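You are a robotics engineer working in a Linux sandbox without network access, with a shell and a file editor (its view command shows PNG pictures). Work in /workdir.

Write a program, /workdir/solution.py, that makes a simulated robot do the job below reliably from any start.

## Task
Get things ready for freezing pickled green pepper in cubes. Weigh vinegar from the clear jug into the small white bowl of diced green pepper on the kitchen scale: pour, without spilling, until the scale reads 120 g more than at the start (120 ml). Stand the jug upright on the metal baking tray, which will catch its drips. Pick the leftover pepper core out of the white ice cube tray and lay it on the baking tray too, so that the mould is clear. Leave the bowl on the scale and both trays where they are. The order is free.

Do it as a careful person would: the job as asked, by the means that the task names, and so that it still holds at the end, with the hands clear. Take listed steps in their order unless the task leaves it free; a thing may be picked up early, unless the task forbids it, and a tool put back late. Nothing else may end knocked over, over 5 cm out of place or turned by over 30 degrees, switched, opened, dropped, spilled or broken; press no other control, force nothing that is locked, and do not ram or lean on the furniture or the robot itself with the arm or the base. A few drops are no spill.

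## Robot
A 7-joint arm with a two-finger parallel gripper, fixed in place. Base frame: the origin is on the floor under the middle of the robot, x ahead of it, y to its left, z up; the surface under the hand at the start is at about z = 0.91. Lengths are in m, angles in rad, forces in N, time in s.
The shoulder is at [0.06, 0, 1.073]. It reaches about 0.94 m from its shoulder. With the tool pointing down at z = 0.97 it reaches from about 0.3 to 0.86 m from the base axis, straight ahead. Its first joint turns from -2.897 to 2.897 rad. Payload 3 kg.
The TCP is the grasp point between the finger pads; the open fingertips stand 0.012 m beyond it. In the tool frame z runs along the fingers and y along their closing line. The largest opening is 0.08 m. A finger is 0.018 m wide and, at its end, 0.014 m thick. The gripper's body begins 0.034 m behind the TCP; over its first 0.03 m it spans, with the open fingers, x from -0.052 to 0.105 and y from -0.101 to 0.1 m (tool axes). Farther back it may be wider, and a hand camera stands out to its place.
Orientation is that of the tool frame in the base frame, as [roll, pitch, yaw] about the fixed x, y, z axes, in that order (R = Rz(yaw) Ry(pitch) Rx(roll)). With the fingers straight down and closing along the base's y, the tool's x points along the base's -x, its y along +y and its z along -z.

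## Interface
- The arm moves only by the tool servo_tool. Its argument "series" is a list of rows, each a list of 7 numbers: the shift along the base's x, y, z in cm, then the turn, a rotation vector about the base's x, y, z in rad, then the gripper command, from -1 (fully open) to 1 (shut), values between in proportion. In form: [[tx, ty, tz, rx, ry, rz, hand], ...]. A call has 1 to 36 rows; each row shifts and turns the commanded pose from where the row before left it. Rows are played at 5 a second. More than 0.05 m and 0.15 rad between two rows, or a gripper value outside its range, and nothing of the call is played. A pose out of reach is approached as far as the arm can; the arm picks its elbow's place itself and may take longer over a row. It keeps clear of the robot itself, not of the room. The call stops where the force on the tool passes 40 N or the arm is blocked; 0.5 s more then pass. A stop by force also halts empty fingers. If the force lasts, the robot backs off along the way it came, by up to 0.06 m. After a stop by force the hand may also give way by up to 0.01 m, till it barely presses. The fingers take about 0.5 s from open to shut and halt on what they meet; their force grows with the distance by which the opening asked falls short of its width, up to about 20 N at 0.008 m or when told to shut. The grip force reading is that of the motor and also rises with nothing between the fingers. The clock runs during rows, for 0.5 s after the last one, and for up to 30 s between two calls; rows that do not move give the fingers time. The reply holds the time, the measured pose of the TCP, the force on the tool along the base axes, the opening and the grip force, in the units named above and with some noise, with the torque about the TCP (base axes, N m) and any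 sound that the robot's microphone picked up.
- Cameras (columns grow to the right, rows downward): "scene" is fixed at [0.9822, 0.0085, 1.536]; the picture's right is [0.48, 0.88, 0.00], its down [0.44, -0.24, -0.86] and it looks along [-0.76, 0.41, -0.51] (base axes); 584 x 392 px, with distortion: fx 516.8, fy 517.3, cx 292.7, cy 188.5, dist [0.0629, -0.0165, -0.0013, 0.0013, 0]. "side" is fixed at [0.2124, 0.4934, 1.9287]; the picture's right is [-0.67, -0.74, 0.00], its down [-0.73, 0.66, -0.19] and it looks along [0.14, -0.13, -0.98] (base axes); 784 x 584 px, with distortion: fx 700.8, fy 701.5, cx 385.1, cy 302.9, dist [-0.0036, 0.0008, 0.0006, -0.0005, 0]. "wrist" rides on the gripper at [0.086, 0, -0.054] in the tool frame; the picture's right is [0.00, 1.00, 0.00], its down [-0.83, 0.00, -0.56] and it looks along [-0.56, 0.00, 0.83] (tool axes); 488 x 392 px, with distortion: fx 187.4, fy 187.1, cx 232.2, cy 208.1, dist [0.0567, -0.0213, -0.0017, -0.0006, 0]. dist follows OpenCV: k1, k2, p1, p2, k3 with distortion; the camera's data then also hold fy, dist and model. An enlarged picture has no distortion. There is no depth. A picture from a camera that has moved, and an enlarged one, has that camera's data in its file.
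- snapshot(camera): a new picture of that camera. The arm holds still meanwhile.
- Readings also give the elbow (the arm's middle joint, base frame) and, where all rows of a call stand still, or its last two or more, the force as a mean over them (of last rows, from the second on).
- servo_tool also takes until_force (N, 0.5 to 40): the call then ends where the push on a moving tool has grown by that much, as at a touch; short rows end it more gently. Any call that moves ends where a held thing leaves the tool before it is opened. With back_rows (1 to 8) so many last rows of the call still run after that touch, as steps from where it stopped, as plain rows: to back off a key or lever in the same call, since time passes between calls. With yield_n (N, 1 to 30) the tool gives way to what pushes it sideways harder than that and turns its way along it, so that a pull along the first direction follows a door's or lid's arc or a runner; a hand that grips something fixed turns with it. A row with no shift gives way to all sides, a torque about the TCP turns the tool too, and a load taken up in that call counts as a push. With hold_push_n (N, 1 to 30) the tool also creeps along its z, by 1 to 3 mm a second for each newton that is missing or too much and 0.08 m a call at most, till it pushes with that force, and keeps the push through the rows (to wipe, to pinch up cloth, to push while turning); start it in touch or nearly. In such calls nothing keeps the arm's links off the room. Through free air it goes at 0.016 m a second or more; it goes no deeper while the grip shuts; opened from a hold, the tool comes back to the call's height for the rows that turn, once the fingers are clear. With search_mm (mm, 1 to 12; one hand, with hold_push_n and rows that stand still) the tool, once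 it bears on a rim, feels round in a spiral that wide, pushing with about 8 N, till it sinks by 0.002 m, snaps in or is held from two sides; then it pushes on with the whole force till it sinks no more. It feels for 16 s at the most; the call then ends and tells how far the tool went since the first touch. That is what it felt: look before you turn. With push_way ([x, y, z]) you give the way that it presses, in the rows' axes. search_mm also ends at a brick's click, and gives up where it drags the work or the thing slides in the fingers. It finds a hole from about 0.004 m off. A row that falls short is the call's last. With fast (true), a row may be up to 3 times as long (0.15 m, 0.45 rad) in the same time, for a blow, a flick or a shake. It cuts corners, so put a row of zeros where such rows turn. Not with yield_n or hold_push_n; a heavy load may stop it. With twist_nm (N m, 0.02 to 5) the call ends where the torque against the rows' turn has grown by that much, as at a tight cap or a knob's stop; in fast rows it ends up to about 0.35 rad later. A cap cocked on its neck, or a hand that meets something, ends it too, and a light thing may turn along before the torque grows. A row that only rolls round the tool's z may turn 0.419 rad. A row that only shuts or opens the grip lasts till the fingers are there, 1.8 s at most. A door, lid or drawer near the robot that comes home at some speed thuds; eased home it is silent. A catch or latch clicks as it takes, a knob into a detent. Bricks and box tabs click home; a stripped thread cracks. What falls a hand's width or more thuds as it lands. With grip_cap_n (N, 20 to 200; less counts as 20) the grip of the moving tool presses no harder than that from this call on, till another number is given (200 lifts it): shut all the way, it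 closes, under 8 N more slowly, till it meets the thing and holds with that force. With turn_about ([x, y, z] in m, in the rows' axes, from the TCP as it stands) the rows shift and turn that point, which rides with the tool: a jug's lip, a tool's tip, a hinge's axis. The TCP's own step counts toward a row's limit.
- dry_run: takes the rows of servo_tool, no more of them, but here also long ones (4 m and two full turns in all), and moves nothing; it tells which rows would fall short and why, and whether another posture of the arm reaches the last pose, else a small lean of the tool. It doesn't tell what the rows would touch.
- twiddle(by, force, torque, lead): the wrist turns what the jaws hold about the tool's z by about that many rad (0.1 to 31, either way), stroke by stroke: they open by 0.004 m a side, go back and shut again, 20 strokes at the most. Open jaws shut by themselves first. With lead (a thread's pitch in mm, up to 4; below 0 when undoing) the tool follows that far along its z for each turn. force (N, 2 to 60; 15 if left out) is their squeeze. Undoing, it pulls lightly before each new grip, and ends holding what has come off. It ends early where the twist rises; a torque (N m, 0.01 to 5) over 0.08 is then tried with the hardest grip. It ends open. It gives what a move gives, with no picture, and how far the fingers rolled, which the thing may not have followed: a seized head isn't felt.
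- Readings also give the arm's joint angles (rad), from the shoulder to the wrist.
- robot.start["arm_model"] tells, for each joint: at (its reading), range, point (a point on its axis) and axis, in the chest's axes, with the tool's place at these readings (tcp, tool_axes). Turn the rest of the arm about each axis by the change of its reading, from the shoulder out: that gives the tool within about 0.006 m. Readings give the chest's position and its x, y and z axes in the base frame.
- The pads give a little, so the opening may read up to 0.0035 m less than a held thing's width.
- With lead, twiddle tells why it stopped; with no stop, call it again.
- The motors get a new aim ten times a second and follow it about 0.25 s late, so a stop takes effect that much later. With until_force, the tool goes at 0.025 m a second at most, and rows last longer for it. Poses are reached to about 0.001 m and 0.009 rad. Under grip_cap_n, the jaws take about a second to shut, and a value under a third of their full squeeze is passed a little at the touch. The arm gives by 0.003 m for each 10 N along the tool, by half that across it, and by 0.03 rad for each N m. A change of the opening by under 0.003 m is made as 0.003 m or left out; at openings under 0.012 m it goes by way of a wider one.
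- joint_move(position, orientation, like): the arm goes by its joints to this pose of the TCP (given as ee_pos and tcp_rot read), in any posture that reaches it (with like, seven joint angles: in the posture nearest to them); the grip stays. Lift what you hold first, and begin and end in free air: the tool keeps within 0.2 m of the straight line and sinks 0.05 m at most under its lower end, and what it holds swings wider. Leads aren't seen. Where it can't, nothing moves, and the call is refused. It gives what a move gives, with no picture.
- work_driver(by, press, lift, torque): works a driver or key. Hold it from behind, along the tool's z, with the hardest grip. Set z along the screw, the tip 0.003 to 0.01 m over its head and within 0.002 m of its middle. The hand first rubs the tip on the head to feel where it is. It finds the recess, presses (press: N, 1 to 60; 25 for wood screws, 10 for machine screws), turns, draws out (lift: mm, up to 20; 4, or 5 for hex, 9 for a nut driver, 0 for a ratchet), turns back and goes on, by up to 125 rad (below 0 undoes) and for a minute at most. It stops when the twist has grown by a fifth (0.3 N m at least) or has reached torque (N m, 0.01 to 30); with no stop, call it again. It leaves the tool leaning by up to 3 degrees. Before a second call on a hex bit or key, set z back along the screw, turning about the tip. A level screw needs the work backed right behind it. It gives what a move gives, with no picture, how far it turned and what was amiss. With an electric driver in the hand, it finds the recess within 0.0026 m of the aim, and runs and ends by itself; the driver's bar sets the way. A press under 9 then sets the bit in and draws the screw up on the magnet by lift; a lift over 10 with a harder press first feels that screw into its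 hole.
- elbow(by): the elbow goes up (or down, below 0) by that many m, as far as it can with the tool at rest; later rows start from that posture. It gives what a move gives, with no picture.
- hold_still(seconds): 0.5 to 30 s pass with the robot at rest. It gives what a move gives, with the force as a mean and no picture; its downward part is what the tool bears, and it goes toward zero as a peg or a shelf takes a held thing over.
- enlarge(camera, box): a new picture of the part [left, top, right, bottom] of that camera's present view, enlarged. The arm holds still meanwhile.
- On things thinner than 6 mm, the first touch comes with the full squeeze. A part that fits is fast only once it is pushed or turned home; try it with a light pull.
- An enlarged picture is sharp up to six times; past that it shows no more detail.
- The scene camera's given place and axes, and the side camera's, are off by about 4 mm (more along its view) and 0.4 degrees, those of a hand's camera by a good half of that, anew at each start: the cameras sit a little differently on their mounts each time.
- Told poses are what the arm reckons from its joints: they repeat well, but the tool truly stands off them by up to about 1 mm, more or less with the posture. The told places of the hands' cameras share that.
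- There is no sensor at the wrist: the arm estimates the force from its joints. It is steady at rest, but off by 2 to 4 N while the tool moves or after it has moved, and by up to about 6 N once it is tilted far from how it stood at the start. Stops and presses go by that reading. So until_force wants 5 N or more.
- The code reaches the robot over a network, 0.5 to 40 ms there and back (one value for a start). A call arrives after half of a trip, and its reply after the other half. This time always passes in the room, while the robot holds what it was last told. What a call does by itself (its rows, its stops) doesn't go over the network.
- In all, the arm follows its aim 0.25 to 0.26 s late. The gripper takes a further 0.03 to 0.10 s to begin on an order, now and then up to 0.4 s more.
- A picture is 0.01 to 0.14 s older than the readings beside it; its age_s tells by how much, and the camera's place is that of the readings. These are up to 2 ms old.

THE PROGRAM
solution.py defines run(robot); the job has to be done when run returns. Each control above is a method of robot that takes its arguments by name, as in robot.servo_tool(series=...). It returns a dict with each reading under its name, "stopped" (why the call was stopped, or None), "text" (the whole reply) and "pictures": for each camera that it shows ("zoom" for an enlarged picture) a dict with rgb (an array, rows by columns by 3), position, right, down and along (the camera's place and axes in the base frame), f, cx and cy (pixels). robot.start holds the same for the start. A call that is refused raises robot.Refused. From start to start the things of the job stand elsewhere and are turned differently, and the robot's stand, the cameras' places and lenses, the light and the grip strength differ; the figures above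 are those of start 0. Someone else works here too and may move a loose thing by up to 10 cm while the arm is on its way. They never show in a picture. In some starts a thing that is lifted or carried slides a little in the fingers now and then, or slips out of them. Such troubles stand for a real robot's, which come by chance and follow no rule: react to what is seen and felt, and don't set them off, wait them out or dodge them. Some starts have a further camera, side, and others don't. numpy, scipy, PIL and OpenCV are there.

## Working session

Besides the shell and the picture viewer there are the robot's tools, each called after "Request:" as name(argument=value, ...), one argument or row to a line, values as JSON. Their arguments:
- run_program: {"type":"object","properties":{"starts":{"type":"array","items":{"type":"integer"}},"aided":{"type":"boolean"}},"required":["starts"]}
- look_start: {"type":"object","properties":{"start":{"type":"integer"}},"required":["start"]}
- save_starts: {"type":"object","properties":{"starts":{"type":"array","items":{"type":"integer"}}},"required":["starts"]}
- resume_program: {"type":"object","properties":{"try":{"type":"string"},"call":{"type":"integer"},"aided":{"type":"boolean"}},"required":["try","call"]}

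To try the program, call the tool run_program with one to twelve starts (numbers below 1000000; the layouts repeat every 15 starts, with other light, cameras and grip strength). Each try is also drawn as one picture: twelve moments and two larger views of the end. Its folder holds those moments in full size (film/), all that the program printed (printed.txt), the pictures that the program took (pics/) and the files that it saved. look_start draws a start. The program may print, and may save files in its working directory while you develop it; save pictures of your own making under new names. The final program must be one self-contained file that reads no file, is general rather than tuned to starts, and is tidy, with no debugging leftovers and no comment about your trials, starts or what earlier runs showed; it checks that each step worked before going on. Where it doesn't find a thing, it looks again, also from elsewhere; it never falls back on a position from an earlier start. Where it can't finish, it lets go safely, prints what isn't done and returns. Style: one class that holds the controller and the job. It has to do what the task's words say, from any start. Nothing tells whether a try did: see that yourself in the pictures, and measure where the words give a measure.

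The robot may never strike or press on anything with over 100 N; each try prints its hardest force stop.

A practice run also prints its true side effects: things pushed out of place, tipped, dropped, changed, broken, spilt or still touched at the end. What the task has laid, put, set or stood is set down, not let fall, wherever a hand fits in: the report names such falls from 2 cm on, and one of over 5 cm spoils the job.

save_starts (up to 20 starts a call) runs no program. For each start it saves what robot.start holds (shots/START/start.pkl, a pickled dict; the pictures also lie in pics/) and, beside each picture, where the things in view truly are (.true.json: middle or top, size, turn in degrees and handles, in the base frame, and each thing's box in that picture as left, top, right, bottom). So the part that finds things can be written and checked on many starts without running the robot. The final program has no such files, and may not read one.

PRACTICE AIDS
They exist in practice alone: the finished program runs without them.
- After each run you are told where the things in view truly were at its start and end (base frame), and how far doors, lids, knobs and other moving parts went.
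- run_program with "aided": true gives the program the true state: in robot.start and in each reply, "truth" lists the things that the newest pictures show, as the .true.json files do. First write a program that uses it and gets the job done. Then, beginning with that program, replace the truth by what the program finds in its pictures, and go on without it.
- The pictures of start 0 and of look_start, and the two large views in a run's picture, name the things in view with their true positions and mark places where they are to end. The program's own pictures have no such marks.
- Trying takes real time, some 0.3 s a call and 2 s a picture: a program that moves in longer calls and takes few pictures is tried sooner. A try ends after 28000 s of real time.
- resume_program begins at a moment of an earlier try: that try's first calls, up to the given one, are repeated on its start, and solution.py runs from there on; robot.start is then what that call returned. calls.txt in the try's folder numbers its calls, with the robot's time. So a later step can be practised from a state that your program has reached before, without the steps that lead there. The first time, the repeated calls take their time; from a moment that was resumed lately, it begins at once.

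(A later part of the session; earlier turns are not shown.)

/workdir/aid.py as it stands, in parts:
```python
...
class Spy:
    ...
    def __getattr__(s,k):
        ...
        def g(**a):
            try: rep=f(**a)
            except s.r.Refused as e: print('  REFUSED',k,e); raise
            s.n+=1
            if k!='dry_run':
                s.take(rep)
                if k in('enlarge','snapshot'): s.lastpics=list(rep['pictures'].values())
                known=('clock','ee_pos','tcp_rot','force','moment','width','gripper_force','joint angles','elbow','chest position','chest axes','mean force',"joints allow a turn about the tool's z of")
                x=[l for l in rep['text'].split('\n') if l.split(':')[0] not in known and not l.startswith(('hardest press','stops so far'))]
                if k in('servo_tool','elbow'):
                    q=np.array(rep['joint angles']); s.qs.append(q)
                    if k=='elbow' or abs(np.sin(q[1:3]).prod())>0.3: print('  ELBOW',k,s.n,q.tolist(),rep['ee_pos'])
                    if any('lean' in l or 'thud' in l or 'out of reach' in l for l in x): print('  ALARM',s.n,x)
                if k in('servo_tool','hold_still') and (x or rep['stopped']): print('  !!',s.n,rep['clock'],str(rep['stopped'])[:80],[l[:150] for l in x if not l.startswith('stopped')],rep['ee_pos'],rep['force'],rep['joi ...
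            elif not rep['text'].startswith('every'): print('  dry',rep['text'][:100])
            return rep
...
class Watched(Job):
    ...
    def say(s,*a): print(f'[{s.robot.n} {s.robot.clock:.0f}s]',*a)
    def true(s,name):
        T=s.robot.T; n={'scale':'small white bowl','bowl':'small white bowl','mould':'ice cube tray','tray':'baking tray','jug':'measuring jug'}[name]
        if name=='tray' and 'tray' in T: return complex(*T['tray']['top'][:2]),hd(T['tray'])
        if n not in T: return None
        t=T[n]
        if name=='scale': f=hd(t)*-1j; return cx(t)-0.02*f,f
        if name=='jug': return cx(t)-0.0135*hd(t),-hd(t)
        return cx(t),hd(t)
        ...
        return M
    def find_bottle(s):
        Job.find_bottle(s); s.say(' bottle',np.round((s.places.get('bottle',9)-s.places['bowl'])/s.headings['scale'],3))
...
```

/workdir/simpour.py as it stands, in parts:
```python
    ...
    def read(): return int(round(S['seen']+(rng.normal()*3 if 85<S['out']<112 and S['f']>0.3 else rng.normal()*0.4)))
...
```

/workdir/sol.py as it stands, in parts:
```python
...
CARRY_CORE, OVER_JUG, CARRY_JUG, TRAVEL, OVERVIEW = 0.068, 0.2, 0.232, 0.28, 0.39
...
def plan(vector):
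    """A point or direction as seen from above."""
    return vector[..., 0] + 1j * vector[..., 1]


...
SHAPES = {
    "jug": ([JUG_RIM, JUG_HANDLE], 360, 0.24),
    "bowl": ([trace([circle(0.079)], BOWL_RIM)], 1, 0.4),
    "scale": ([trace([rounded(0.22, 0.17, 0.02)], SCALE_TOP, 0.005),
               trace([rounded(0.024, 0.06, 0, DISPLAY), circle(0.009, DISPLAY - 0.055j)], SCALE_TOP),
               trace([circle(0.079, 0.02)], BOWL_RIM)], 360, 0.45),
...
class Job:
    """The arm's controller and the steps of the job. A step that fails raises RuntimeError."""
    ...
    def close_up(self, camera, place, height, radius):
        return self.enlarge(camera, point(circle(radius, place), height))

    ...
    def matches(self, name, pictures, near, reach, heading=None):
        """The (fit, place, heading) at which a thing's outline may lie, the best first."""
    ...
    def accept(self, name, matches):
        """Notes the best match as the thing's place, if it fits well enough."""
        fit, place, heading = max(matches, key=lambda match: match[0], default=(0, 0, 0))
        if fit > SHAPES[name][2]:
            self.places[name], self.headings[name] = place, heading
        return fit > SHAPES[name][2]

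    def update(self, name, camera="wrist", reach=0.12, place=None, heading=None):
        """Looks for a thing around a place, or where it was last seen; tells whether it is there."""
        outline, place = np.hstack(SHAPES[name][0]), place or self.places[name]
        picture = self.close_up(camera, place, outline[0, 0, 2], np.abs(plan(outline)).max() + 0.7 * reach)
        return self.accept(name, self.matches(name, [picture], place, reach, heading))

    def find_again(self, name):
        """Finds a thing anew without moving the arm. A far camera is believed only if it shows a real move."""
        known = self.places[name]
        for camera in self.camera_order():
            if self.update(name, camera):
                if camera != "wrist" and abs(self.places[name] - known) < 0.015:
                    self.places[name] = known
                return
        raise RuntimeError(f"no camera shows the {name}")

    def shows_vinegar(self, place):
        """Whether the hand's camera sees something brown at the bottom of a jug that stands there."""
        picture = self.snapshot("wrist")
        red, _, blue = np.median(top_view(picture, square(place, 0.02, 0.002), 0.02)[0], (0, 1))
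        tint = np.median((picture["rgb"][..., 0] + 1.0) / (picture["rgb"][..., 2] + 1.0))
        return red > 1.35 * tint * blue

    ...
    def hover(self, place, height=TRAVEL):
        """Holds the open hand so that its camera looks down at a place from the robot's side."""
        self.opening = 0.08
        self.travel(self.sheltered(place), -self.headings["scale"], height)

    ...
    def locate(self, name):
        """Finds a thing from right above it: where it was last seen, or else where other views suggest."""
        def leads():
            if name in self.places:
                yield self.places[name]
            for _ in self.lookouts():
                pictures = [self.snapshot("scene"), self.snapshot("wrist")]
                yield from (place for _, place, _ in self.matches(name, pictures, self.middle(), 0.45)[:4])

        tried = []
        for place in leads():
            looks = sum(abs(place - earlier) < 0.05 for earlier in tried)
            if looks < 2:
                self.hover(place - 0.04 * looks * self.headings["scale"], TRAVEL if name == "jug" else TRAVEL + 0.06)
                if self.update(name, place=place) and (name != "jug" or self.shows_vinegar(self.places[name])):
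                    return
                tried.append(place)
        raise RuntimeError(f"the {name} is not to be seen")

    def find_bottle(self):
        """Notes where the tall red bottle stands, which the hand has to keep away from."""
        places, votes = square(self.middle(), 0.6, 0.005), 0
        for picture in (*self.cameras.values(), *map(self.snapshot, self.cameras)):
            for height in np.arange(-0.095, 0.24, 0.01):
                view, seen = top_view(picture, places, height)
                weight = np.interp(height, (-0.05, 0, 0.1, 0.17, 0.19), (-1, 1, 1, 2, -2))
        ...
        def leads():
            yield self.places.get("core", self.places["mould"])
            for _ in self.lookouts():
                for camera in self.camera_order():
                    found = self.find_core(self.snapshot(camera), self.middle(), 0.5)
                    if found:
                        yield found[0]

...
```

```bash
cd /workdir && python3 - <<'E'
s=open('sol.py').read()
def rep(a,b):
    global s
    assert s.count(a)==1,(s.count(a),a)
    s=s.replace(a,b)
def between(a,b,new):
    global s
    i=s.index(a); j=s.index(b,i); s=s[:i]+new+s[j:]
between('    def update(self','    def find_again','''    def sightings(self, name, place, camera="wrist", reach=0.12, heading=None):
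        """The matches of a thing in a close-up of what lies around a place."""
        outline = np.hstack(SHAPES[name][0])
        picture = self.close_up(camera, place, outline[0, 0, 2], np.abs(plan(outline)).max() + 0.7 * reach)
        return self.matches(name, [picture], place, reach, heading)

    def update(self, name, **options):
        """Looks for a thing around the place where it was last seen; tells whether it is there."""
        return self.accept(name, self.sightings(name, self.places[name], **options))

''')
rep("if self.update(name, camera):","if self.update(name, camera=camera):")
between('        tried = []\n        for place in leads():','        raise RuntimeError(f"the {name} is not to be seen")','''        tried = []
        for place in leads():
            if any(abs(place - earlier) < 0.02 for earlier in tried):
                continue
            tried.append(place)
            found = []
            for offset in (0, 0.07 + 0.07j, 0.07 - 0.07j):
                self.hover(place + offset * self.headings["scale"], TRAVEL if name == "jug" else TRAVEL + 0.06)
                if name == "jug" and not offset and not self.shows_vinegar(place):
                    break
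                found += self.sightings(name, place)
                if any(fit > 0.4 for fit, _, _ in found):
                    break
            if self.accept(name, found):
                return
''')
open('sol.py','w').write(s)
s=open('aid.py').read()
rep("    def find_bottle(s):","    def shows_vinegar(s,place):\n        r=Job.shows_vinegar(s,place); t=s.true('jug'); s.say(' vinegar',r,t and int(1000*abs(t[0]-place))); return r\n    def find_bottle(s):")
rep("if any('lean' in l","if k!='elbow' and any('lean' in l")
open('aid.py','w').write(s)
E
cat sol.py aid.py > solution.py; python3 -c "import solution"
```

```text
(no output)
```

Request:
run_program(
  starts=[10,12,13,14,15,16,17,18],
  aided=true,
)

```text
start 10: the program ran to its end; ended at 163 s after 174 calls; force stops 0; side effects: none; picture: runs/022_start10/film.png
truly, at the start (base frame, m): measuring jug middle [0.688, -0.112, 0.982], turned 5.0 degrees; small white bowl middle [0.732, 0.11, 0.961], turned 90.0 degrees; tray top [0.398, -0.179, 0.914], turned -10.0 degrees; red pepper core middle [0.423, 0.188, 0.958], turned 175.0 degrees; baking tray middle [0.398, -0.179, 0.919], turned -10.0 degrees; kitchen scale tare button middle [0.626, 0.055, 0.929], slid to -0.0 (shut 0.0, open 0.002); dish soap flip lid middle [0.812, -0.25, 1.129], turned to -0.0 degrees (shut 0.0, open 150.0); ice cube tray middle [0.432, 0.17, 0.926], turned -180.0 degrees
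truly, at the end (base frame, m): measuring jug middle [0.335, -0.18, 0.986], turned -100.0 degrees; small white bowl middle [0.732, 0.11, 0.961], turned 90.0 degrees; tray top [0.398, -0.179, 0.914], turned -10.0 degrees; red pepper core middle [0.479, -0.196, 0.931], turned 171.0 degrees; baking tray middle [0.398, -0.179, 0.919], turned -10.0 degrees; kitchen scale tare button middle [0.626, 0.055, 0.929], slid to -0.0 (shut 0.0, open 0.002); ice cube tray middle [0.432, 0.17, 0.926], turned -180.0 degrees; dish soap flip lid middle [0.812, -0.25, 1.129], turned to -0.0 degrees (shut 0.0, open 150.0); top sink unit drawer middle [0.526, 0.03, 0.788], slid to 0.0 (shut 0.0, open 0.475)
truly, parts that move: kitchen scale tare button slides from 0 (shut) to 2 (open) mm: -0 at the start, -0 to -0 on the way, -0 at the end; dish soap flip lid turns from 0 (shut) to 150 (open) degrees: -0 at the start, -0 to -0 on the way, -0 at the end; top sink unit drawer slides from 0 (shut) to 475 (open) mm: 0 at the start, 0 to 0 on the way, 0 at the end; second sink unit drawer slides from 0 (shut) to 475 (open) mm: 0 at the start, 0 to 0 on the way, 0 at the end; tap spout turns from 0 (shut) to 60 (open) degrees: 0 at the start, 0 to 0 on the way, 0 at the end
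The scale reads 120 g more than at the start.

start 12: the program ran to its end; ended at 140 s after 163 calls; force stops 0; side effects: none; picture: runs/022_start12/film.png
truly, at the start (base frame, m): measuring jug middle [0.677, 0.342, 0.982], turned -161.0 degrees; small white bowl middle [0.477, 0.633, 0.961], turned 135.0 degrees; tray top [0.431, 0.18, 0.914], turned -124.0 degrees; red pepper core middle [0.203, 0.47, 0.958], turned -140.0 degrees; baking tray middle [0.431, 0.18, 0.919], turned -124.0 degrees; dish soap flip lid middle [0.788, 0.435, 1.129], turned to -0.0 degrees (shut 0.0, open 150.0)
truly, at the end (base frame, m): measuring jug middle [0.412, 0.118, 0.986], turned -52.0 degrees; small white bowl middle [0.477, 0.633, 0.961], turned 135.0 degrees; tray top [0.431, 0.18, 0.914], turned -124.0 degrees; red pepper core middle [0.48, 0.252, 0.931], turned -143.0 degrees; baking tray middle [0.431, 0.18, 0.919], turned -124.0 degrees; kitchen scale tare button middle [0.441, 0.519, 0.929], slid to -0.0 (shut 0.0, open 0.002); ice cube tray middle [0.223, 0.463, 0.926], turned -135.0 degrees; dish soap flip lid middle [0.788, 0.435, 1.129], turned to -0.0 degrees (shut 0.0, open 150.0)
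truly, parts that move: dish soap flip lid turns from 0 (shut) to 150 (open) degrees: -0 at the start, -0 to -0 on the way, -0 at the end; kitchen scale tare button slides from 0 (shut) to 2 (open) mm: -0 at the start, -0 to -0 on the way, -0 at the end; tap spout turns from 0 (shut) to 60 (open) degrees: 0 at the start, 0 to 0 on the way, 0 at the end; top sink unit drawer slides from 0 (shut) to 475 (open) mm: 0 at the start, 0 to 0 on the way, 0 at the end
The scale reads 120 g more than at the start.

start 13: the program ran to its end; ended at 134 s after 154 calls; force stops 0; side effects: none; picture: runs/022_start13/film.png
truly, at the start (base frame, m): measuring jug middle [0.596, 0.296, 0.982], turned -148.0 degrees; small white bowl middle [0.472, 0.557, 0.961], turned 135.0 degrees; tray top [0.395, 0.182, 0.914], turned 135.0 degrees; red pepper core middle [0.198, 0.394, 0.958], turned -140.0 degrees; ice cube tray middle [0.218, 0.387, 0.926], turned -135.0 degrees; freezer door middle [-0.198, 0.62, 1.265], turned to 0.0 degrees (shut 0.0, open 112.0)
truly, at the end (base frame, m): measuring jug middle [0.449, 0.13, 0.986], turned -56.0 degrees; small white bowl middle [0.472, 0.557, 0.961], turned 135.0 degrees; tray top [0.395, 0.182, 0.914], turned 135.0 degrees; red pepper core middle [0.336, 0.244, 0.931], turned -142.0 degrees; baking tray middle [0.395, 0.182, 0.919], turned 135.0 degrees; kitchen scale tare button middle [0.436, 0.443, 0.929], slid to -0.0 (shut 0.0, open 0.002); dish soap flip lid middle [0.783, 0.359, 1.129], turned to -0.0 degrees (shut 0.0, open 150.0); ice cube tray middle [0.218, 0.387, 0.926], turned -135.0 degrees; dish soap middle [0.783, 0.359, 1.016], turned -45.0 degrees
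truly, parts that move: freezer door turns from 0 (shut) to 112 (open) degrees: 0 at the start, 0 to 0 on the way, 0 at the end; kitchen scale tare button slides from 0 (shut) to 2 (open) mm: -0 at the start, -0 to -0 on the way, -0 at the end; dish soap flip lid turns from 0 (shut) to 150 (open) degrees: -0 at the start, -0 to -0 on the way, -0 at the end; tap spout turns from 0 (shut) to 60 (open) degrees: 0 at the start, 0 to 0 on the way, 0 at the end
The scale reads 119 g more than at the start.

start 14: the program ran to its end; ended at 233 s after 239 calls; force stops 0; side effects: none; picture: runs/022_start14/film.png
truly, at the start (base frame, m): measuring jug middle [0.278, 0.71, 0.982], turned 80.0 degrees; small white bowl middle [0.09, 0.778, 0.961], turned 180.0 degrees; tray top [0.3, 0.458, 0.914], turned 180.0 degrees; red pepper core middle [0.012, 0.469, 0.958], turned -95.0 degrees; ice cube tray middle [0.03, 0.478, 0.926], turned -90.0 degrees
truly, at the end (base frame, m): measuring jug middle [0.376, 0.461, 0.986], turned -21.0 degrees; small white bowl middle [0.09, 0.778, 0.961], turned 180.0 degrees; tray top [0.3, 0.458, 0.914], turned 180.0 degrees; red pepper core middle [0.218, 0.46, 0.931], turned -97.0 degrees; baking tray middle [0.3, 0.458, 0.919], turned 180.0 degrees; dish soap flip lid middle [0.45, 0.857, 1.129], turned to -0.0 degrees (shut 0.0, open 150.0)
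truly, parts that move: kitchen scale tare button slides from 0 (shut) to 2 (open) mm: -0 at the start, -0 to -0 on the way, -0 at the end; dish soap flip lid turns from 0 (shut) to 150 (open) degrees: -0 at the start, -0 to -0 on the way, -0 at the end
  ELBOW servo_tool 49 [0.761, 0.583, 0.635, 1.25, -0.337, 1.415, -2.484] [0.3152, 0.6573, 1.11]
  ELBOW elbow 50 [0.899, 0.538, 0.426, 1.255, -0.216, 1.395, -2.543] [0.3155, 0.6571, 1.1099]
[129 121s] TROUBLE RuntimeError('the jug is sliding out of the fingers') check_hold ['weigh_vinegar', 'pour', 'check_hold']
[160 158s] TROUBLE RuntimeError('the jug has moved') come_to_jug ['weigh_vinegar', 'f', 'grip_jug', 'come_to_jug']
[178 176s] TROUBLE RuntimeError('the jug has moved') come_to_jug ['weigh_vinegar', 'f', 'grip_jug', 'come_to_jug']
[198 194s] TROUBLE RuntimeError('the jug has moved') come_to_jug ['weigh_vinegar', 'f', 'grip_jug', 'come_to_jug']
[217 212s] TROUBLE RuntimeError('the jug has moved') come_to_jug ['weigh_vinegar', 'f', 'grip_jug', 'come_to_jug']
[237 231s] TROUBLE RuntimeError('the jug has moved') come_to_jug ['weigh_vinegar', 'f', 'grip_jug', 'come_to_jug']
Not done: weighing the vinegar and standing the jug on the baking tray (the jug has moved).
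The scale reads 106 g more than at the start.

start 15: the program ran to its end; ended at 10 s after 2 calls; force stops 0; side effects: none; picture: runs/022_start15/film.png
truly, at the start (base frame, m): measuring jug middle [0.576, 0.4, 0.982], turned -140.0 degrees; small white bowl middle [0.422, 0.653, 0.961], turned 135.0 degrees; tray top [0.315, 0.27, 0.914], turned 39.0 degrees; red pepper core middle [0.148, 0.489, 0.958], turned -140.0 degrees; ice cube tray middle [0.168, 0.483, 0.926], turned -135.0 degrees; freezer door middle [-0.233, 0.655, 1.265], turned to 0.0 degrees (shut 0.0, open 112.0)
truly, at the end (base frame, m): measuring jug middle [0.576, 0.4, 0.982], turned -140.0 degrees; small white bowl middle [0.422, 0.653, 0.961], turned 135.0 degrees; tray top [0.315, 0.27, 0.914], turned 39.0 degrees; red pepper core middle [0.148, 0.489, 0.958], turned -140.0 degrees; ice cube tray middle [0.168, 0.483, 0.926], turned -135.0 degrees; freezer door middle [-0.233, 0.655, 1.265], turned to 0.0 degrees (shut 0.0, open 112.0)
truly, parts that move: freezer door turns from 0 (shut) to 112 (open) degrees: 0 at the start, 0 to 0 on the way, 0 at the end
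  ALARM 1 ["out of reach, approached as far as the arm can: row 1 (row 1: the arm would meet the robot's body; short by 0.023 m and 0.0 rad)"]
[1 9s] TROUBLE RuntimeError('the arm fell short') play ['f', 'survey', 'lookouts', 'hover', 'travel', 'move', 'play']
Nothing is done: the arm fell short.

start 16: the program ran to its end; ended at 132 s after 148 calls; force stops 0; side effects: none; picture: runs/022_start16/film.png
truly, at the start (base frame, m): measuring jug middle [0.552, 0.332, 0.982], turned -42.0 degrees; small white bowl middle [0.421, 0.577, 0.961], turned 135.0 degrees; tray top [0.356, 0.222, 0.914], turned -32.0 degrees; red pepper core middle [0.147, 0.414, 0.958], turned -140.0 degrees; dish soap flip lid middle [0.732, 0.379, 1.129], turned to -0.0 degrees (shut 0.0, open 150.0); kitchen scale tare button middle [0.385, 0.463, 0.929], slid to -0.0 (shut 0.0, open 0.002); green pepper chunk middle [0.42, 0.546, 0.935], turned -94.0 degrees; baking tray middle [0.356, 0.222, 0.919], turned -32.0 degrees; green pepper chunk middle [0.393, 0.564, 0.935], turned -149.0 degrees; green pepper chunk middle [0.447, 0.56, 0.935], turned -37.0 degrees; kitchen scale middle [0.407, 0.563, 0.919], turned -45.0 degrees; green pepper chunk middle [0.396, 0.593, 0.935], turned 152.0 degrees; green pepper chunk middle [0.449, 0.592, 0.935], turned 23.0 degrees; ice cube tray middle [0.167, 0.407, 0.926], turned -135.0 degrees
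truly, at the end (base frame, m): measuring jug middle [0.413, 0.181, 0.986], turned -51.0 degrees; small white bowl middle [0.421, 0.577, 0.961], turned 135.0 degrees; tray top [0.356, 0.222, 0.914], turned -32.0 degrees; red pepper core middle [0.283, 0.269, 0.931], turned -141.0 degrees; baking tray middle [0.356, 0.222, 0.919], turned -32.0 degrees; kitchen scale tare button middle [0.385, 0.463, 0.929], slid to -0.0 (shut 0.0, open 0.002); dish soap flip lid middle [0.732, 0.379, 1.129], turned to -0.0 degrees (shut 0.0, open 150.0); ice cube tray middle [0.167, 0.407, 0.926], turned -135.0 degrees; dish soap middle [0.733, 0.379, 1.016], turned -45.0 degrees; green pepper chunk middle [0.406, 0.549, 0.935], turned -97.0 degrees
truly, parts that move: dish soap flip lid turns from 0 (shut) to 150 (open) degrees: -0 at the start, -0 to -0 on the way, -0 at the end; kitchen scale tare button slides from 0 (shut) to 2 (open) mm: -0 at the start, -0 to -0 on the way, -0 at the end; top sink unit drawer slides from 0 (shut) to 475 (open) mm: 0 at the start, 0 to 0 on the way, 0 at the end; second sink unit drawer slides from 0 (shut) to 475 (open) mm: 0 at the start, 0 to 0 on the way, 0 at the end; tap spout turns from 0 (shut) to 60 (open) degrees: 0 at the start, 0 to 0 on the way, 0 at the end
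The scale reads 120 g more than at the start.

start 17: the program ran to its end; ended at 135 s after 164 calls; force stops 0; side effects: none; picture: runs/022_start17/film.png
truly, at the start (base frame, m): measuring jug middle [0.57, 0.424, 0.982], turned -4.0 degrees; small white bowl middle [0.45, 0.676, 0.961], turned 135.0 degrees; tray top [0.414, 0.218, 0.916], turned -59.0 degrees; red pepper core middle [0.176, 0.513, 0.958], turned -140.0 degrees; baking tray middle [0.414, 0.218, 0.921], turned -59.0 degrees; kitchen scale tare button middle [0.414, 0.562, 0.929], slid to -0.0 (shut 0.0, open 0.002); dish soap flip lid middle [0.76, 0.477, 1.129], turned to -0.0 degrees (shut 0.0, open 150.0); ice cube tray middle [0.195, 0.506, 0.926], turned -135.0 degrees; green pepper chunk middle [0.448, 0.645, 0.935], turned -94.0 degrees
truly, at the end (base frame, m): measuring jug middle [0.449, 0.162, 0.989], turned -49.0 degrees; small white bowl middle [0.45, 0.676, 0.961], turned 135.0 degrees; tray top [0.414, 0.218, 0.916], turned -59.0 degrees; red pepper core middle [0.369, 0.289, 0.932], turned -141.0 degrees; baking tray middle [0.414, 0.218, 0.921], turned -59.0 degrees; dish soap flip lid middle [0.76, 0.477, 1.129], turned to -0.0 degrees (shut 0.0, open 150.0)
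truly, parts that move: kitchen scale tare button slides from 0 (shut) to 2 (open) mm: -0 at the start, -0 to -0 on the way, -0 at the end; dish soap flip lid turns from 0 (shut) to 150 (open) degrees: -0 at the start, -0 to -0 on the way, -0 at the end; tap spout turns from 0 (shut) to 60 (open) degrees: 0 at the start, 0 to 0 on the way, 0 at the end
The scale reads 122 g more than at the start.

start 18: the program ran to its end; ended at 230 s after 254 calls; force stops 0; side effects: spilled 24 ml or g; dice green was pushed out of place; something was spilt; picture: runs/022_start18/film.png
truly, at the start (base frame, m): measuring jug middle [0.575, 0.439, 0.982], turned 137.0 degrees; small white bowl middle [0.421, 0.654, 0.961], turned 135.0 degrees; tray top [0.315, 0.318, 0.914], turned 53.0 degrees; red pepper core middle [0.147, 0.491, 0.958], turned -140.0 degrees; baking tray middle [0.315, 0.318, 0.919], turned 53.0 degrees; dish soap flip lid middle [0.732, 0.456, 1.129], turned to -0.0 degrees (shut 0.0, open 150.0); kitchen scale tare button middle [0.385, 0.54, 0.929], slid to -0.0 (shut 0.0, open 0.002); dish soap middle [0.732, 0.456, 1.016], turned -45.0 degrees
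truly, at the end (base frame, m): measuring jug middle [0.287, 0.258, 0.986], turned -48.0 degrees; small white bowl middle [0.421, 0.654, 0.961], turned 135.0 degrees; tray top [0.315, 0.318, 0.914], turned 53.0 degrees; red pepper core middle [0.366, 0.385, 0.931], turned -142.0 degrees; baking tray middle [0.315, 0.318, 0.919], turned 53.0 degrees; ice cube tray middle [0.166, 0.484, 0.926], turned -135.0 degrees; kitchen scale tare button middle [0.385, 0.54, 0.929], slid to -0.0 (shut 0.0, open 0.002); kitchen scale middle [0.407, 0.64, 0.919], turned -45.0 degrees; top sink unit drawer middle [0.351, 0.393, 0.788], slid to 0.0 (shut 0.0, open 0.475)
truly, parts that move: dish soap flip lid turns from 0 (shut) to 150 (open) degrees: -0 at the start, -0 to -0 on the way, -0 at the end; kitchen scale tare button slides from 0 (shut) to 2 (open) mm: -0 at the start, -0 to -0 on the way, -0 at the end; top sink unit drawer slides from 0 (shut) to 475 (open) mm: 0 at the start, 0 to 0 on the way, 0 at the end; freezer door turns from 0 (shut) to 112 (open) degrees: 0 at the start, 0 to 0 on the way, 0 at the end; second sink unit drawer slides from 0 (shut) to 475 (open) mm: 0 at the start, 0 to 0 on the way, 0 at the end; tap spout turns from 0 (shut) to 60 (open) degrees: 0 at the start, 0 to 0 on the way, 0 at the end
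[166 129s] TROUBLE RuntimeError('stopped in row 4: the held thing left the tool; the commanded pose is now the measured one') play ['weigh_vinegar', 'f', 'stand_jug', 'move', 'play']
The scale reads 120 g more than at the start.
```

```bash
cd /workdir && wc -l sol.py aid.py && sed -n 1,420p sol.py
```

```text
  962 sol.py
   97 aid.py
 1059 total
"""Moves the pepper core to the baking tray, weighs vinegar into the bowl and stands the jug on the tray.

Places on the counter are complex numbers x + iy, headings are complex numbers of length 1, and heights
count from the counter. The hand's axes are the tool's turned over: z is up when the fingers point down.
"""
import cv2
import numpy as np
from scipy import fft, ndimage
from scipy.spatial.transform import Rotation

AMOUNT = 120
COUNTER = 0.91
UP = np.array([0.0, 0.0, 1.0])

# Heights of the things, and of the hand on its ways.
TRAY_FLOOR, SCALE_TOP, MOULD_TOP, BOWL_RIM = 0.004, 0.018, 0.032, 0.084
CARRY_CORE, OVER_JUG, CARRY_JUG, TRAVEL, OVERVIEW = 0.068, 0.2, 0.232, 0.28, 0.39
# The display's place on the scale, whose heading points away from the reader.
DISPLAY = -0.085
# Points of the jug, from the middle of its base, with x toward the spout.
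HANDLE = np.array([-0.094, 0.0, 0.116])
LIP = np.array([0.073, 0.0, 0.143])
TOE = np.array([0.051, 0.0, 0.0])

# The display's characters, 0 to 9 and g.
FONT = """
...--... ...--... ...--... ...--... ....---. .------. ...--... .------. ...--... ...--... ..---.--
.-###+-. ..+##-.. .-####-. .+####-. ...-##+. .######. .-+###-. +######- .+####-. .-###+-. .+###+#+
.##-+#+. .+###-.. -##++##. -##++##. ...+##+. -##----. .+#++##. -++++##- -##--##- -##-+#+. -#+..##+
-#+..+#- -+-+#-.. -+-..##- -+-..##- ..-#+#+. -#+..... -#+..--. ....-#+. -#+..+#- +#+..##- +#-..-#+
-#+..+#- ...+#-.. ....-##. ....-##. .-#+-#+. -#++++-. -#+-+-.. ....+#-. -##--##. +#-..+#- +#-..-#+
+#-..+#- ...+#-.. ...-+#+. ..-##+-. .+#.-#+. -######. +#####+. ...-#+.. .-####-. -#+.-##- +#-..+#+
+#-..+#- ...+#-.. ..-##+.. ..-++#+. -#-.-#+. ---..+#- +#+..##- ...##... -##--#+. .+#####- -#+..##+
-#+..+#- ...+#-.. .-##-... .....+#- ##+++#++ .....+#+ -#+..+#- ..-#+... +#-..+#- ..---+#- .+###+#-
-#+..##. ...+#-.. .##-.... +#-..+#- ++++###+ -+-..+#- -#+..+#- ..+#-... +#-..+#- ---..##. ..--.-#-
.+#++#+. .++##++- +##++++- -##++##. ....-#-. -##++##. .+#++##. ..##.... -##--##. -##++#+. -++..+#-
..+##+.. -+++###- ++#####- .-+##+-. ....-#-. .-+##+-. ..+##+-. ..++.... .-###+-. .-###+.. .+####+.
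........ ........ ........ ........ ........ ........ ........ ........ ........ ........ ...--...
"""
GLYPHS = [
    cv2.resize(np.float32([[".-+#".index(mark) for mark in row] for row in FONT.split()[k::11]]),
               (24, 36), interpolation=cv2.INTER_CUBIC)
    for k in range(11)
]


def point(place, height):
    """The point that stands so high over a place."""
    return np.stack(np.broadcast_arrays(np.real(place), np.imag(place), COUNTER + height), -1)


def plan(vector):
    """A point or direction as seen from above."""
    return vector[..., 0] + 1j * vector[..., 1]


def unit(direction):
    return direction / np.abs(direction)


def spin(degrees):
    return np.exp(1j * np.radians(degrees))


def frame(heading=1, pitch=0.0, roll=0.0):
    """Axes whose x points along the heading and dips by the pitch (degrees)."""
    return Rotation.from_euler("ZXY", [np.angle(heading, deg=True), roll, pitch], degrees=True).as_matrix()


def square(centre, half, step, heading=1):
    """The places of a square grid, by rows and columns."""
    ticks = np.arange(-round(half / step), round(half / step) + 1) * step
    return centre + heading * (ticks[None] + 1j * ticks[:, None])


def combinations(*choices):
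    return np.stack(np.meshgrid(*choices, indexing="ij"), -1).reshape(-1, len(choices))


def circle(radius, centre=0):
    return centre + radius * spin(np.linspace(-180, 180, 121))


def rounded(length, width, radius, centre=0):
    arc = radius * spin(np.linspace(0, 90, 16))
    corner = complex(length / 2 - radius, width / 2 - radius)
    line = np.r_[corner + arc, -corner.conjugate() + 1j * arc, -corner - arc, corner.conjugate() - 1j * arc]
    return centre + np.r_[line, line[0]]


def trace(lines, height, gap=0.003):
    """Level lines cut into short segments: an array of (start or end, segment, xyz)."""
    segments = []
    for line in lines:
        run = np.r_[0, np.cumsum(np.abs(np.diff(line)))]
        even = np.interp(np.linspace(0, run[-1], int(run[-1] / gap) + 2), run, line)
        segments.append([even[:-1], even[1:]])
    return point(np.hstack(segments), height - COUNTER)


# Each thing's edges, level by level; the turn (degrees) after which it looks the same; the least fit that counts.
JUG_RIM = trace([circle(0.0586 + 0.0125 * np.exp(-(np.linspace(-180, 180, 121) / 19) ** 2))], 0.144)
JUG_HANDLE = trace([np.array([-0.062, -0.096, -0.096, -0.062]) + 0.0112j * np.array([1, 1, -1, -1])], 0.127, 0.0015)
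CELLS = [rounded(0.0285, 0.038, 0.002, complex(0.0352 * k, y)) for k in range(-3, 4) for y in (-0.022, 0.022)]
SHAPES = {
    "jug": ([JUG_RIM, JUG_HANDLE], 360, 0.24),
    "bowl": ([trace([circle(0.079)], BOWL_RIM)], 1, 0.4),
    "scale": ([trace([rounded(0.22, 0.17, 0.02)], SCALE_TOP, 0.005),
               trace([rounded(0.024, 0.06, 0, DISPLAY), circle(0.009, DISPLAY - 0.055j)], SCALE_TOP),
               trace([circle(0.079, 0.02)], BOWL_RIM)], 360, 0.45),
    "mould": ([trace([rounded(0.27, 0.105, 0.013)], MOULD_TOP, 0.002), trace(CELLS, MOULD_TOP, 0.005)], 180, 0.4),
    "tray": ([trace([rounded(0.298, 0.208, 0.022)], 0.018),
              trace([rounded(0.265, 0.175, 0.012)], TRAY_FLOOR, 0.006)], 180, 0.5),
}


def project(picture, points):
    offset = points - picture["position"]
    depth = np.maximum(offset @ picture["along"], 1e-3)
    x, y = offset @ picture["right"] / depth, offset @ picture["down"] / depth
    k1, k2, p1, p2, _ = picture.get("dist", np.zeros(5))
    r = np.minimum(x * x + y * y, 2.8)
    gain = 1 + k1 * r + k2 * r * r
    x, y = x * gain + 2 * p1 * x * y + p2 * (r + 2 * x * x), y * gain + p1 * (r + 2 * y * y) + 2 * p2 * x * y
    return np.stack([picture["cx"] + picture["f"] * x, picture["cy"] + picture.get("fy", picture["f"]) * y], -1)


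def pixels_per_metre(picture, target):
    return picture["f"] / np.linalg.norm(target - picture["position"])


def top_view(picture, places, height):
    """The picture laid on a level grid of places, and which of them it shows."""
    points = point(places, height)
    pixels = project(picture, points).astype(np.float32)
    seen = (pixels > 1).all(-1) & (pixels < np.subtract(picture["rgb"].shape[1::-1], 2)).all(-1)
    cell = abs(places[0, 1] - places[0, 0]) * pixels_per_metre(picture, points.mean((0, 1)))
    smooth = cv2.GaussianBlur(picture["rgb"].astype(np.float32), (0, 0), max(0.3, 0.4 * cell))
    return cv2.remap(smooth, pixels, None, cv2.INTER_LINEAR, borderMode=cv2.BORDER_REPLICATE), seen


def is_red(rgb):
    return rgb[..., 0] > 2 * rgb[..., 1:].max(-1) + 8


def is_green(rgb):
    return (rgb[..., 1] > 1.1 * rgb[..., 0] + 3) & (rgb[..., 1] > 1.4 * rgb[..., 2] + 3)


def edge_field(rgb, blur, spread, faint=None):
    """The direction of the edge at each pixel as a doubled angle, fading out below a faint contrast."""
    down, right = np.gradient(cv2.GaussianBlur(np.log(rgb.mean(-1, dtype=np.float32) + 20), (0, 0), blur))
    along = 1j * right - down
    faint = faint or 0.7 * np.median(np.abs(along)) + 1e-5
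    return ndimage.gaussian_filter(along ** 2 / (np.abs(along) ** 2 + faint ** 2), spread)


def edge_gauge(picture, target, tolerance):
    """A function that rates segments near a target: 1 on an edge of the picture, 0 where they are out of view."""
    scale = pixels_per_metre(picture, target)
    field = edge_field(picture["rgb"], max(0.8, 0.0004 * scale), max(0.8, tolerance * scale))

    def rate(segments):
        start, end = np.moveaxis(plan(project(picture, segments)), -2, 0)
        middle = (start + end) / 2
        edges = ndimage.map_coordinates(field, [middle.imag, middle.real], order=1)
        return (edges * unit(end - start + 1e-9).conj() ** 2).real

    return rate


def overall_fit(ratings):
    """One figure for a whole outline, in which its weaker half counts most."""
    seen = ratings[ratings != 0]
    if len(seen) < 0.55 * len(ratings):
        return 0.0
    weaker = np.sort(ndimage.uniform_filter1d(seen, 9))[:len(seen) // 2]
    return (seen.mean() + weaker.mean()) / 2 * np.sqrt(len(seen) / len(ratings))


def climb(rate, outline_at, start, steps):
    """Improves the figures that place an outline, in ever finer steps."""
    best, moves = np.array(start, float), combinations(*[(0, -step, step) for step in steps])
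    for fraction in (1, 0.5, 0.25):
        for _ in range(8):
            choice = rate(outline_at(best + fraction * moves)).mean(-1).argmax()
            best = best + fraction * moves[choice]
            if choice == 0:
                break
    return best


def scan(pictures, parts, near, reach, headings):
    """Rough (x, y, yaw) of the best matches of an outline around a place, by correlating top views."""
    step = 0.003 if reach < 0.2 else 0.005
    margin = int(max(np.abs(plan(part)).max() for part in parts) / step) + 2
    places = square(near, reach + margin * step, step)
    size, inner = (fft.next_fast_len(len(places)),) * 2, (slice(margin, len(places) - margin),) * 2
    spectra = []
    for part in parts:
        views = [top_view(picture, places, part[0, 0, 2]) for picture in pictures]
        spectra.append(fft.fft2(sum(edge_field(view, 0.7, 0.6, 0.025) * seen for view, seen in views), size))
    maps = []
    for heading in headings:
        total = 0
        for part, spectrum in zip(parts, spectra):
            start, end = plan(part) * heading / step
            pattern = np.zeros(size, np.complex64)
            cells = np.round([start.imag, start.real]).astype(int)
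            np.add.at(pattern, tuple(cells), unit(end - start) ** 2)
            total = total + spectrum * fft.fft2(pattern).conj()
        maps.append(fft.ifft2(total).real[inner])
    maps, found = np.array(maps), []
    best = maps.max(0)
    peaks = np.argwhere(best == ndimage.maximum_filter(best, 7))
    for row, column in peaks[np.argsort(-best[tuple(peaks.T)])[:8]]:
        place = places[inner][row, column]
        by_heading = maps[:, max(row - 1, 0):row + 2, max(column - 1, 0):column + 2].max((1, 2))
        tops = np.flatnonzero(by_heading == ndimage.maximum_filter1d(by_heading, 5, mode="wrap"))
        found += [(place.real, place.imag, np.angle(headings[k])) for k in tops[np.argsort(-by_heading[tops])[:2]]]
    return found


class Job:
    """The arm's controller and the steps of the job. A step that fails raises RuntimeError."""

    def __init__(self, robot):
        self.robot = robot
        self.state = robot.start
        self.cameras = dict(robot.start["pictures"])
        self.shoulder = plan(np.array(robot.start["chest position"])) + 0.06
        self.wrist_range = robot.start["arm_model"]["range"][6]
        position, axes = self.pose()
        wrist = self.cameras["wrist"]
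        self.mount = {key: wrist[key] @ axes for key in ("right", "down", "along")}
        self.mount["position"] = (wrist["position"] - position) @ axes
        self.opening = 0.08
        self.places, self.headings = {}, {}
        self.held = None
        # How the jug hangs in the hand: its pitch (degrees), and how far its handle is ahead, above and beside.
        self.hold = np.zeros(4)
        self.fresh_hold = None
        # The hand's pitch and pose as last aimed at while pouring, and the jug's tilt at which vinegar ran.
        self.pitch, self.aim, self.brink = 0.0, None, 55.0
        self.goal = self.grams = None

    # Moving the arm

    def pose(self):
        axes = Rotation.from_euler("xyz", self.state["tcp_rot"]).as_matrix() * [1, -1, -1]
        return np.array(self.state["ee_pos"]), axes

    def row(self, shift=(0, 0, 0), turn=(0, 0, 0)):
        return [*(100 * float(x) for x in shift), *(float(x) for x in turn), float(1 - self.opening / 0.04)]

    def steps(self, shift, turn, speed, turn_speed):
        count = int(5 * max(np.linalg.norm(shift) / speed, np.linalg.norm(turn) / turn_speed)) + 1
        return [self.row(shift / count, turn / count)] * count

    def play(self, rows, **options):
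        """Plays rows of any number. Only a touch that was asked for may end them early."""
        target = self.pose()[0] + np.sum(rows, 0)[:3] / 100
        for first in range(0, len(rows), 36):
            self.state = self.robot.servo_tool(series=rows[first:first + 36], **options)
            if self.state["stopped"] and "until_force" in options:
                return
            if self.state["stopped"]:
                raise RuntimeError(self.state["stopped"])
        if not options and np.linalg.norm(self.pose()[0] - target) > 0.01:
            raise RuntimeError("the arm fell short")

    def move(self, position=None, axes=None, speed=0.2, turn_speed=0.6, **options):
        """Goes straight to a pose, at no more than so many m and rad a second, and keeps the elbow up."""
        start, start_axes = self.pose()
        shift = np.zeros(3) if position is None else position - start
        turn = np.zeros(3) if axes is None else Rotation.from_matrix(axes @ start_axes.T).as_rotvec()
        if np.linalg.norm(shift) > 0.001 or np.linalg.norm(turn) > 0.01:
            self.play(self.steps(shift, turn, speed, turn_speed), **options)
        if not options and abs(np.sin(self.state["joint angles"][1:3]).prod()) > 0.3:
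            self.state = self.robot.elbow(by=0.2)

    def descend(self, place, height):
        """Feels its way down around a thing, and must get all the way."""
        self.move(point(place, height), until_force=10)
        if np.linalg.norm(self.pose()[0] - point(place, height)) > 0.004:
            raise RuntimeError("something is in the fingers' way")

    def set_opening(self, opening, **options):
        self.opening = opening
        self.state = self.robot.servo_tool(series=[self.row()] * 2, **options)

    def wrist_angle(self, place, heading):
        """About where the last joint stands when the upright hand has this place and heading."""
        middle = np.mean(self.wrist_range)
        return middle + np.angle((self.shoulder - place) / heading * np.exp(-1j * middle))

    def swing_angle(self, place, heading):
        """The turn about the vertical that leads to a heading without running the last joint into its stop."""
        start, axes = self.pose()
        bearing = np.angle((place - self.shoulder) / (plan(start) - self.shoulder))
        rough = self.state["joint angles"][6] - self.wrist_angle(place, heading) + bearing
        return rough + np.angle(heading / plan(axes[:, 0]) * np.exp(-1j * rough))

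    def swing(self, position, heading, speed=0.2):
        self.play(self.steps(position - self.pose()[0], UP * self.swing_angle(plan(position), heading), speed, 0.7))

    def drawn_in(self, place):
        """The nearest place that the upright hand reaches with ease."""
        return self.shoulder + unit(place - self.shoulder) * np.clip(abs(place - self.shoulder), 0.3, 0.68)

    def sheltered(self, place):
        """The nearest place where the hand can turn without reaching past the scale, to where walls may be."""
        local = (self.drawn_in(place) - self.places["scale"]) / self.headings["scale"]
        return self.places["scale"] + self.headings["scale"] * complex(min(local.real, -0.02), min(local.imag, 0))

    def rise(self):
        """Brings the empty hand up to travelling height, fingers down."""
        position, axes = self.pose()
        if position[2] < COUNTER + OVER_JUG - 0.02:
            self.move(point(plan(position), OVER_JUG - 0.01))
        if position[2] < COUNTER + TRAVEL - 0.005 or axes[2, 2] < 0.999:
            self.move(point(self.drawn_in(plan(position)), TRAVEL), frame(plan(axes[:, 0])))

    def travel(self, place, heading, height):
        """Takes the empty hand over the top of everything to above a place."""
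        self.rise()
        level = max(height, TRAVEL)
        if abs(self.swing_angle(place, heading)) > 0.2:
            self.move(point(self.sheltered(plan(self.pose()[0])), level))
            self.swing(point(self.sheltered(place), level), heading)
        self.move(point(self.drawn_in(place), level), frame(heading))
        self.move(point(place, height), frame(heading))

    def gap_to(self, name, place, heading):
        """How far the body of the upright hand stays from the middle of a thing."""
        local = (self.places.get(name, self.shoulder + 9) - place) / heading
        return np.hypot(np.maximum(abs(local.real - 0.034) - 0.086, 0), np.maximum(abs(local.imag) - 0.1, 0))

    def has_room(self, place, heading):
        """Whether the upright hand, working low at this place, stays off its joint stops, the wall and the bottle."""
        low, high = self.wrist_range
        corners = place + heading * np.array([-0.052 - 0.1j, -0.052 + 0.1j, 0.11 - 0.1j, 0.11 + 0.1j])
        return (low + 0.25 < self.wrist_angle(place, heading) < high - 0.25
                and ((corners - self.places["scale"]) / self.headings["scale"]).real.max() < 0.135
                and self.gap_to("bottle", place, heading) > 0.042)

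    def reaches(self, place, heading, *heights):
        """Whether the upright hand gets to each of these heights over a place."""
        shifts = np.diff([self.pose()[0], *(point(place, height) for height in heights)], axis=0)
        rows = [self.row(shifts[0], UP * self.swing_angle(place, heading)), *map(self.row, shifts[1:])]
        return self.robot.dry_run(series=rows)["text"].startswith("every row is in reach")

    # Looking

    def snapshot(self, camera):
        return self.robot.snapshot(camera=camera)["pictures"][camera]

    def enlarge(self, camera, points):
        """An enlarged picture that spans the points, or the whole view if they lie outside it."""
        view = dict(self.cameras[camera])
        if camera == "wrist":
            position, axes = self.pose()
            view.update({key: axes @ vector for key, vector in self.mount.items()})
            view["position"] += position
        pixels = np.clip(project(view, points).reshape(-1, 2), 0, view["rgb"].shape[1::-1])
        low, high = pixels.min(0), pixels.max(0)
        if (high - low).min() < 12:
            return self.snapshot(camera)
        return self.robot.enlarge(camera=camera, box=[int(x) for x in (*low, *high)])["pictures"]["zoom"]

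    def close_up(self, camera, place, height, radius):
        return self.enlarge(camera, point(circle(radius, place), height))

    def lies_on(self, name, place, length, width):
        local = (place - self.places[name]) / self.headings[name]
        return abs(local.real) < length / 2 and abs(local.imag) < width / 2

    def floor_at(self, place):
        if self.lies_on("mould", place, 0.27, 0.105):
            return MOULD_TOP
        return TRAY_FLOOR if self.lies_on("tray", place, 0.3, 0.21) else 0.0

    def matches(self, name, pictures, near, reach, heading=None):
        """The (fit, place, heading) at which a thing's outline may lie, the best first."""
        parts, period, _ = SHAPES[name]
        if name == "jug":
            parts = [part + UP * min(self.floor_at(near), TRAY_FLOOR) for part in parts]
        outline = np.hstack(parts)
        headings = spin(np.arange(0, period, 5)) if heading is None else heading * spin(np.arange(-10, 11, 5))
        turns = np.outer(np.radians(np.arange(0, period if heading is None else 1, 3)), (0, 0, 1))

        def outline_at(poses):
            x, y, yaw = poses.T[..., None, None]
            return point(x + 1j * y + plan(outline) * np.exp(1j * yaw), outline[..., 2])

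        target = point(near, outline[0, 0, 2])
        gauges = [[edge_gauge(picture, target, tolerance) for tolerance in (0.002, 0.0006)] for picture in pictures]
        found = []
        for start in scan(pictures, parts, near, reach, headings):
            fits = []
            for rough, fine in gauges:
                pose = climb(rough, outline_at, start, (0.003, 0.003, 0.04))
                pose = climb(fine, outline_at, pose, (0.001, 0.001, 0.015))
                turn = turns[fine(outline_at(pose + turns)).mean(-1).argmax()]
                pose = climb(fine, outline_at, pose + turn, (0.001, 0.001, 0.015))
                fits.append(overall_fit(fine(outline_at(pose[None]))[0]))
            place = complex(*pose[:2])
            if name != "jug" or abs(place - self.places["scale"]) > 0.1 and abs(place - self.middle()) < 0.45:
                found.append((np.mean(fits), place, np.exp(1j * pose[2])))
        return sorted(found, key=lambda match: -match[0])

    def accept(self, name, matches):
        """Notes the best match as the thing's place, if it fits well enough."""
        fit, place, heading = max(matches, key=lambda match: match[0], default=(0, 0, 0))
        if fit > SHAPES[name][2]:
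            self.places[name], self.headings[name] = place, heading
        return fit > SHAPES[name][2]

    def sightings(self, name, place, camera="wrist", reach=0.12, heading=None):
        """The matches of a thing in a close-up of what lies around a place."""
```

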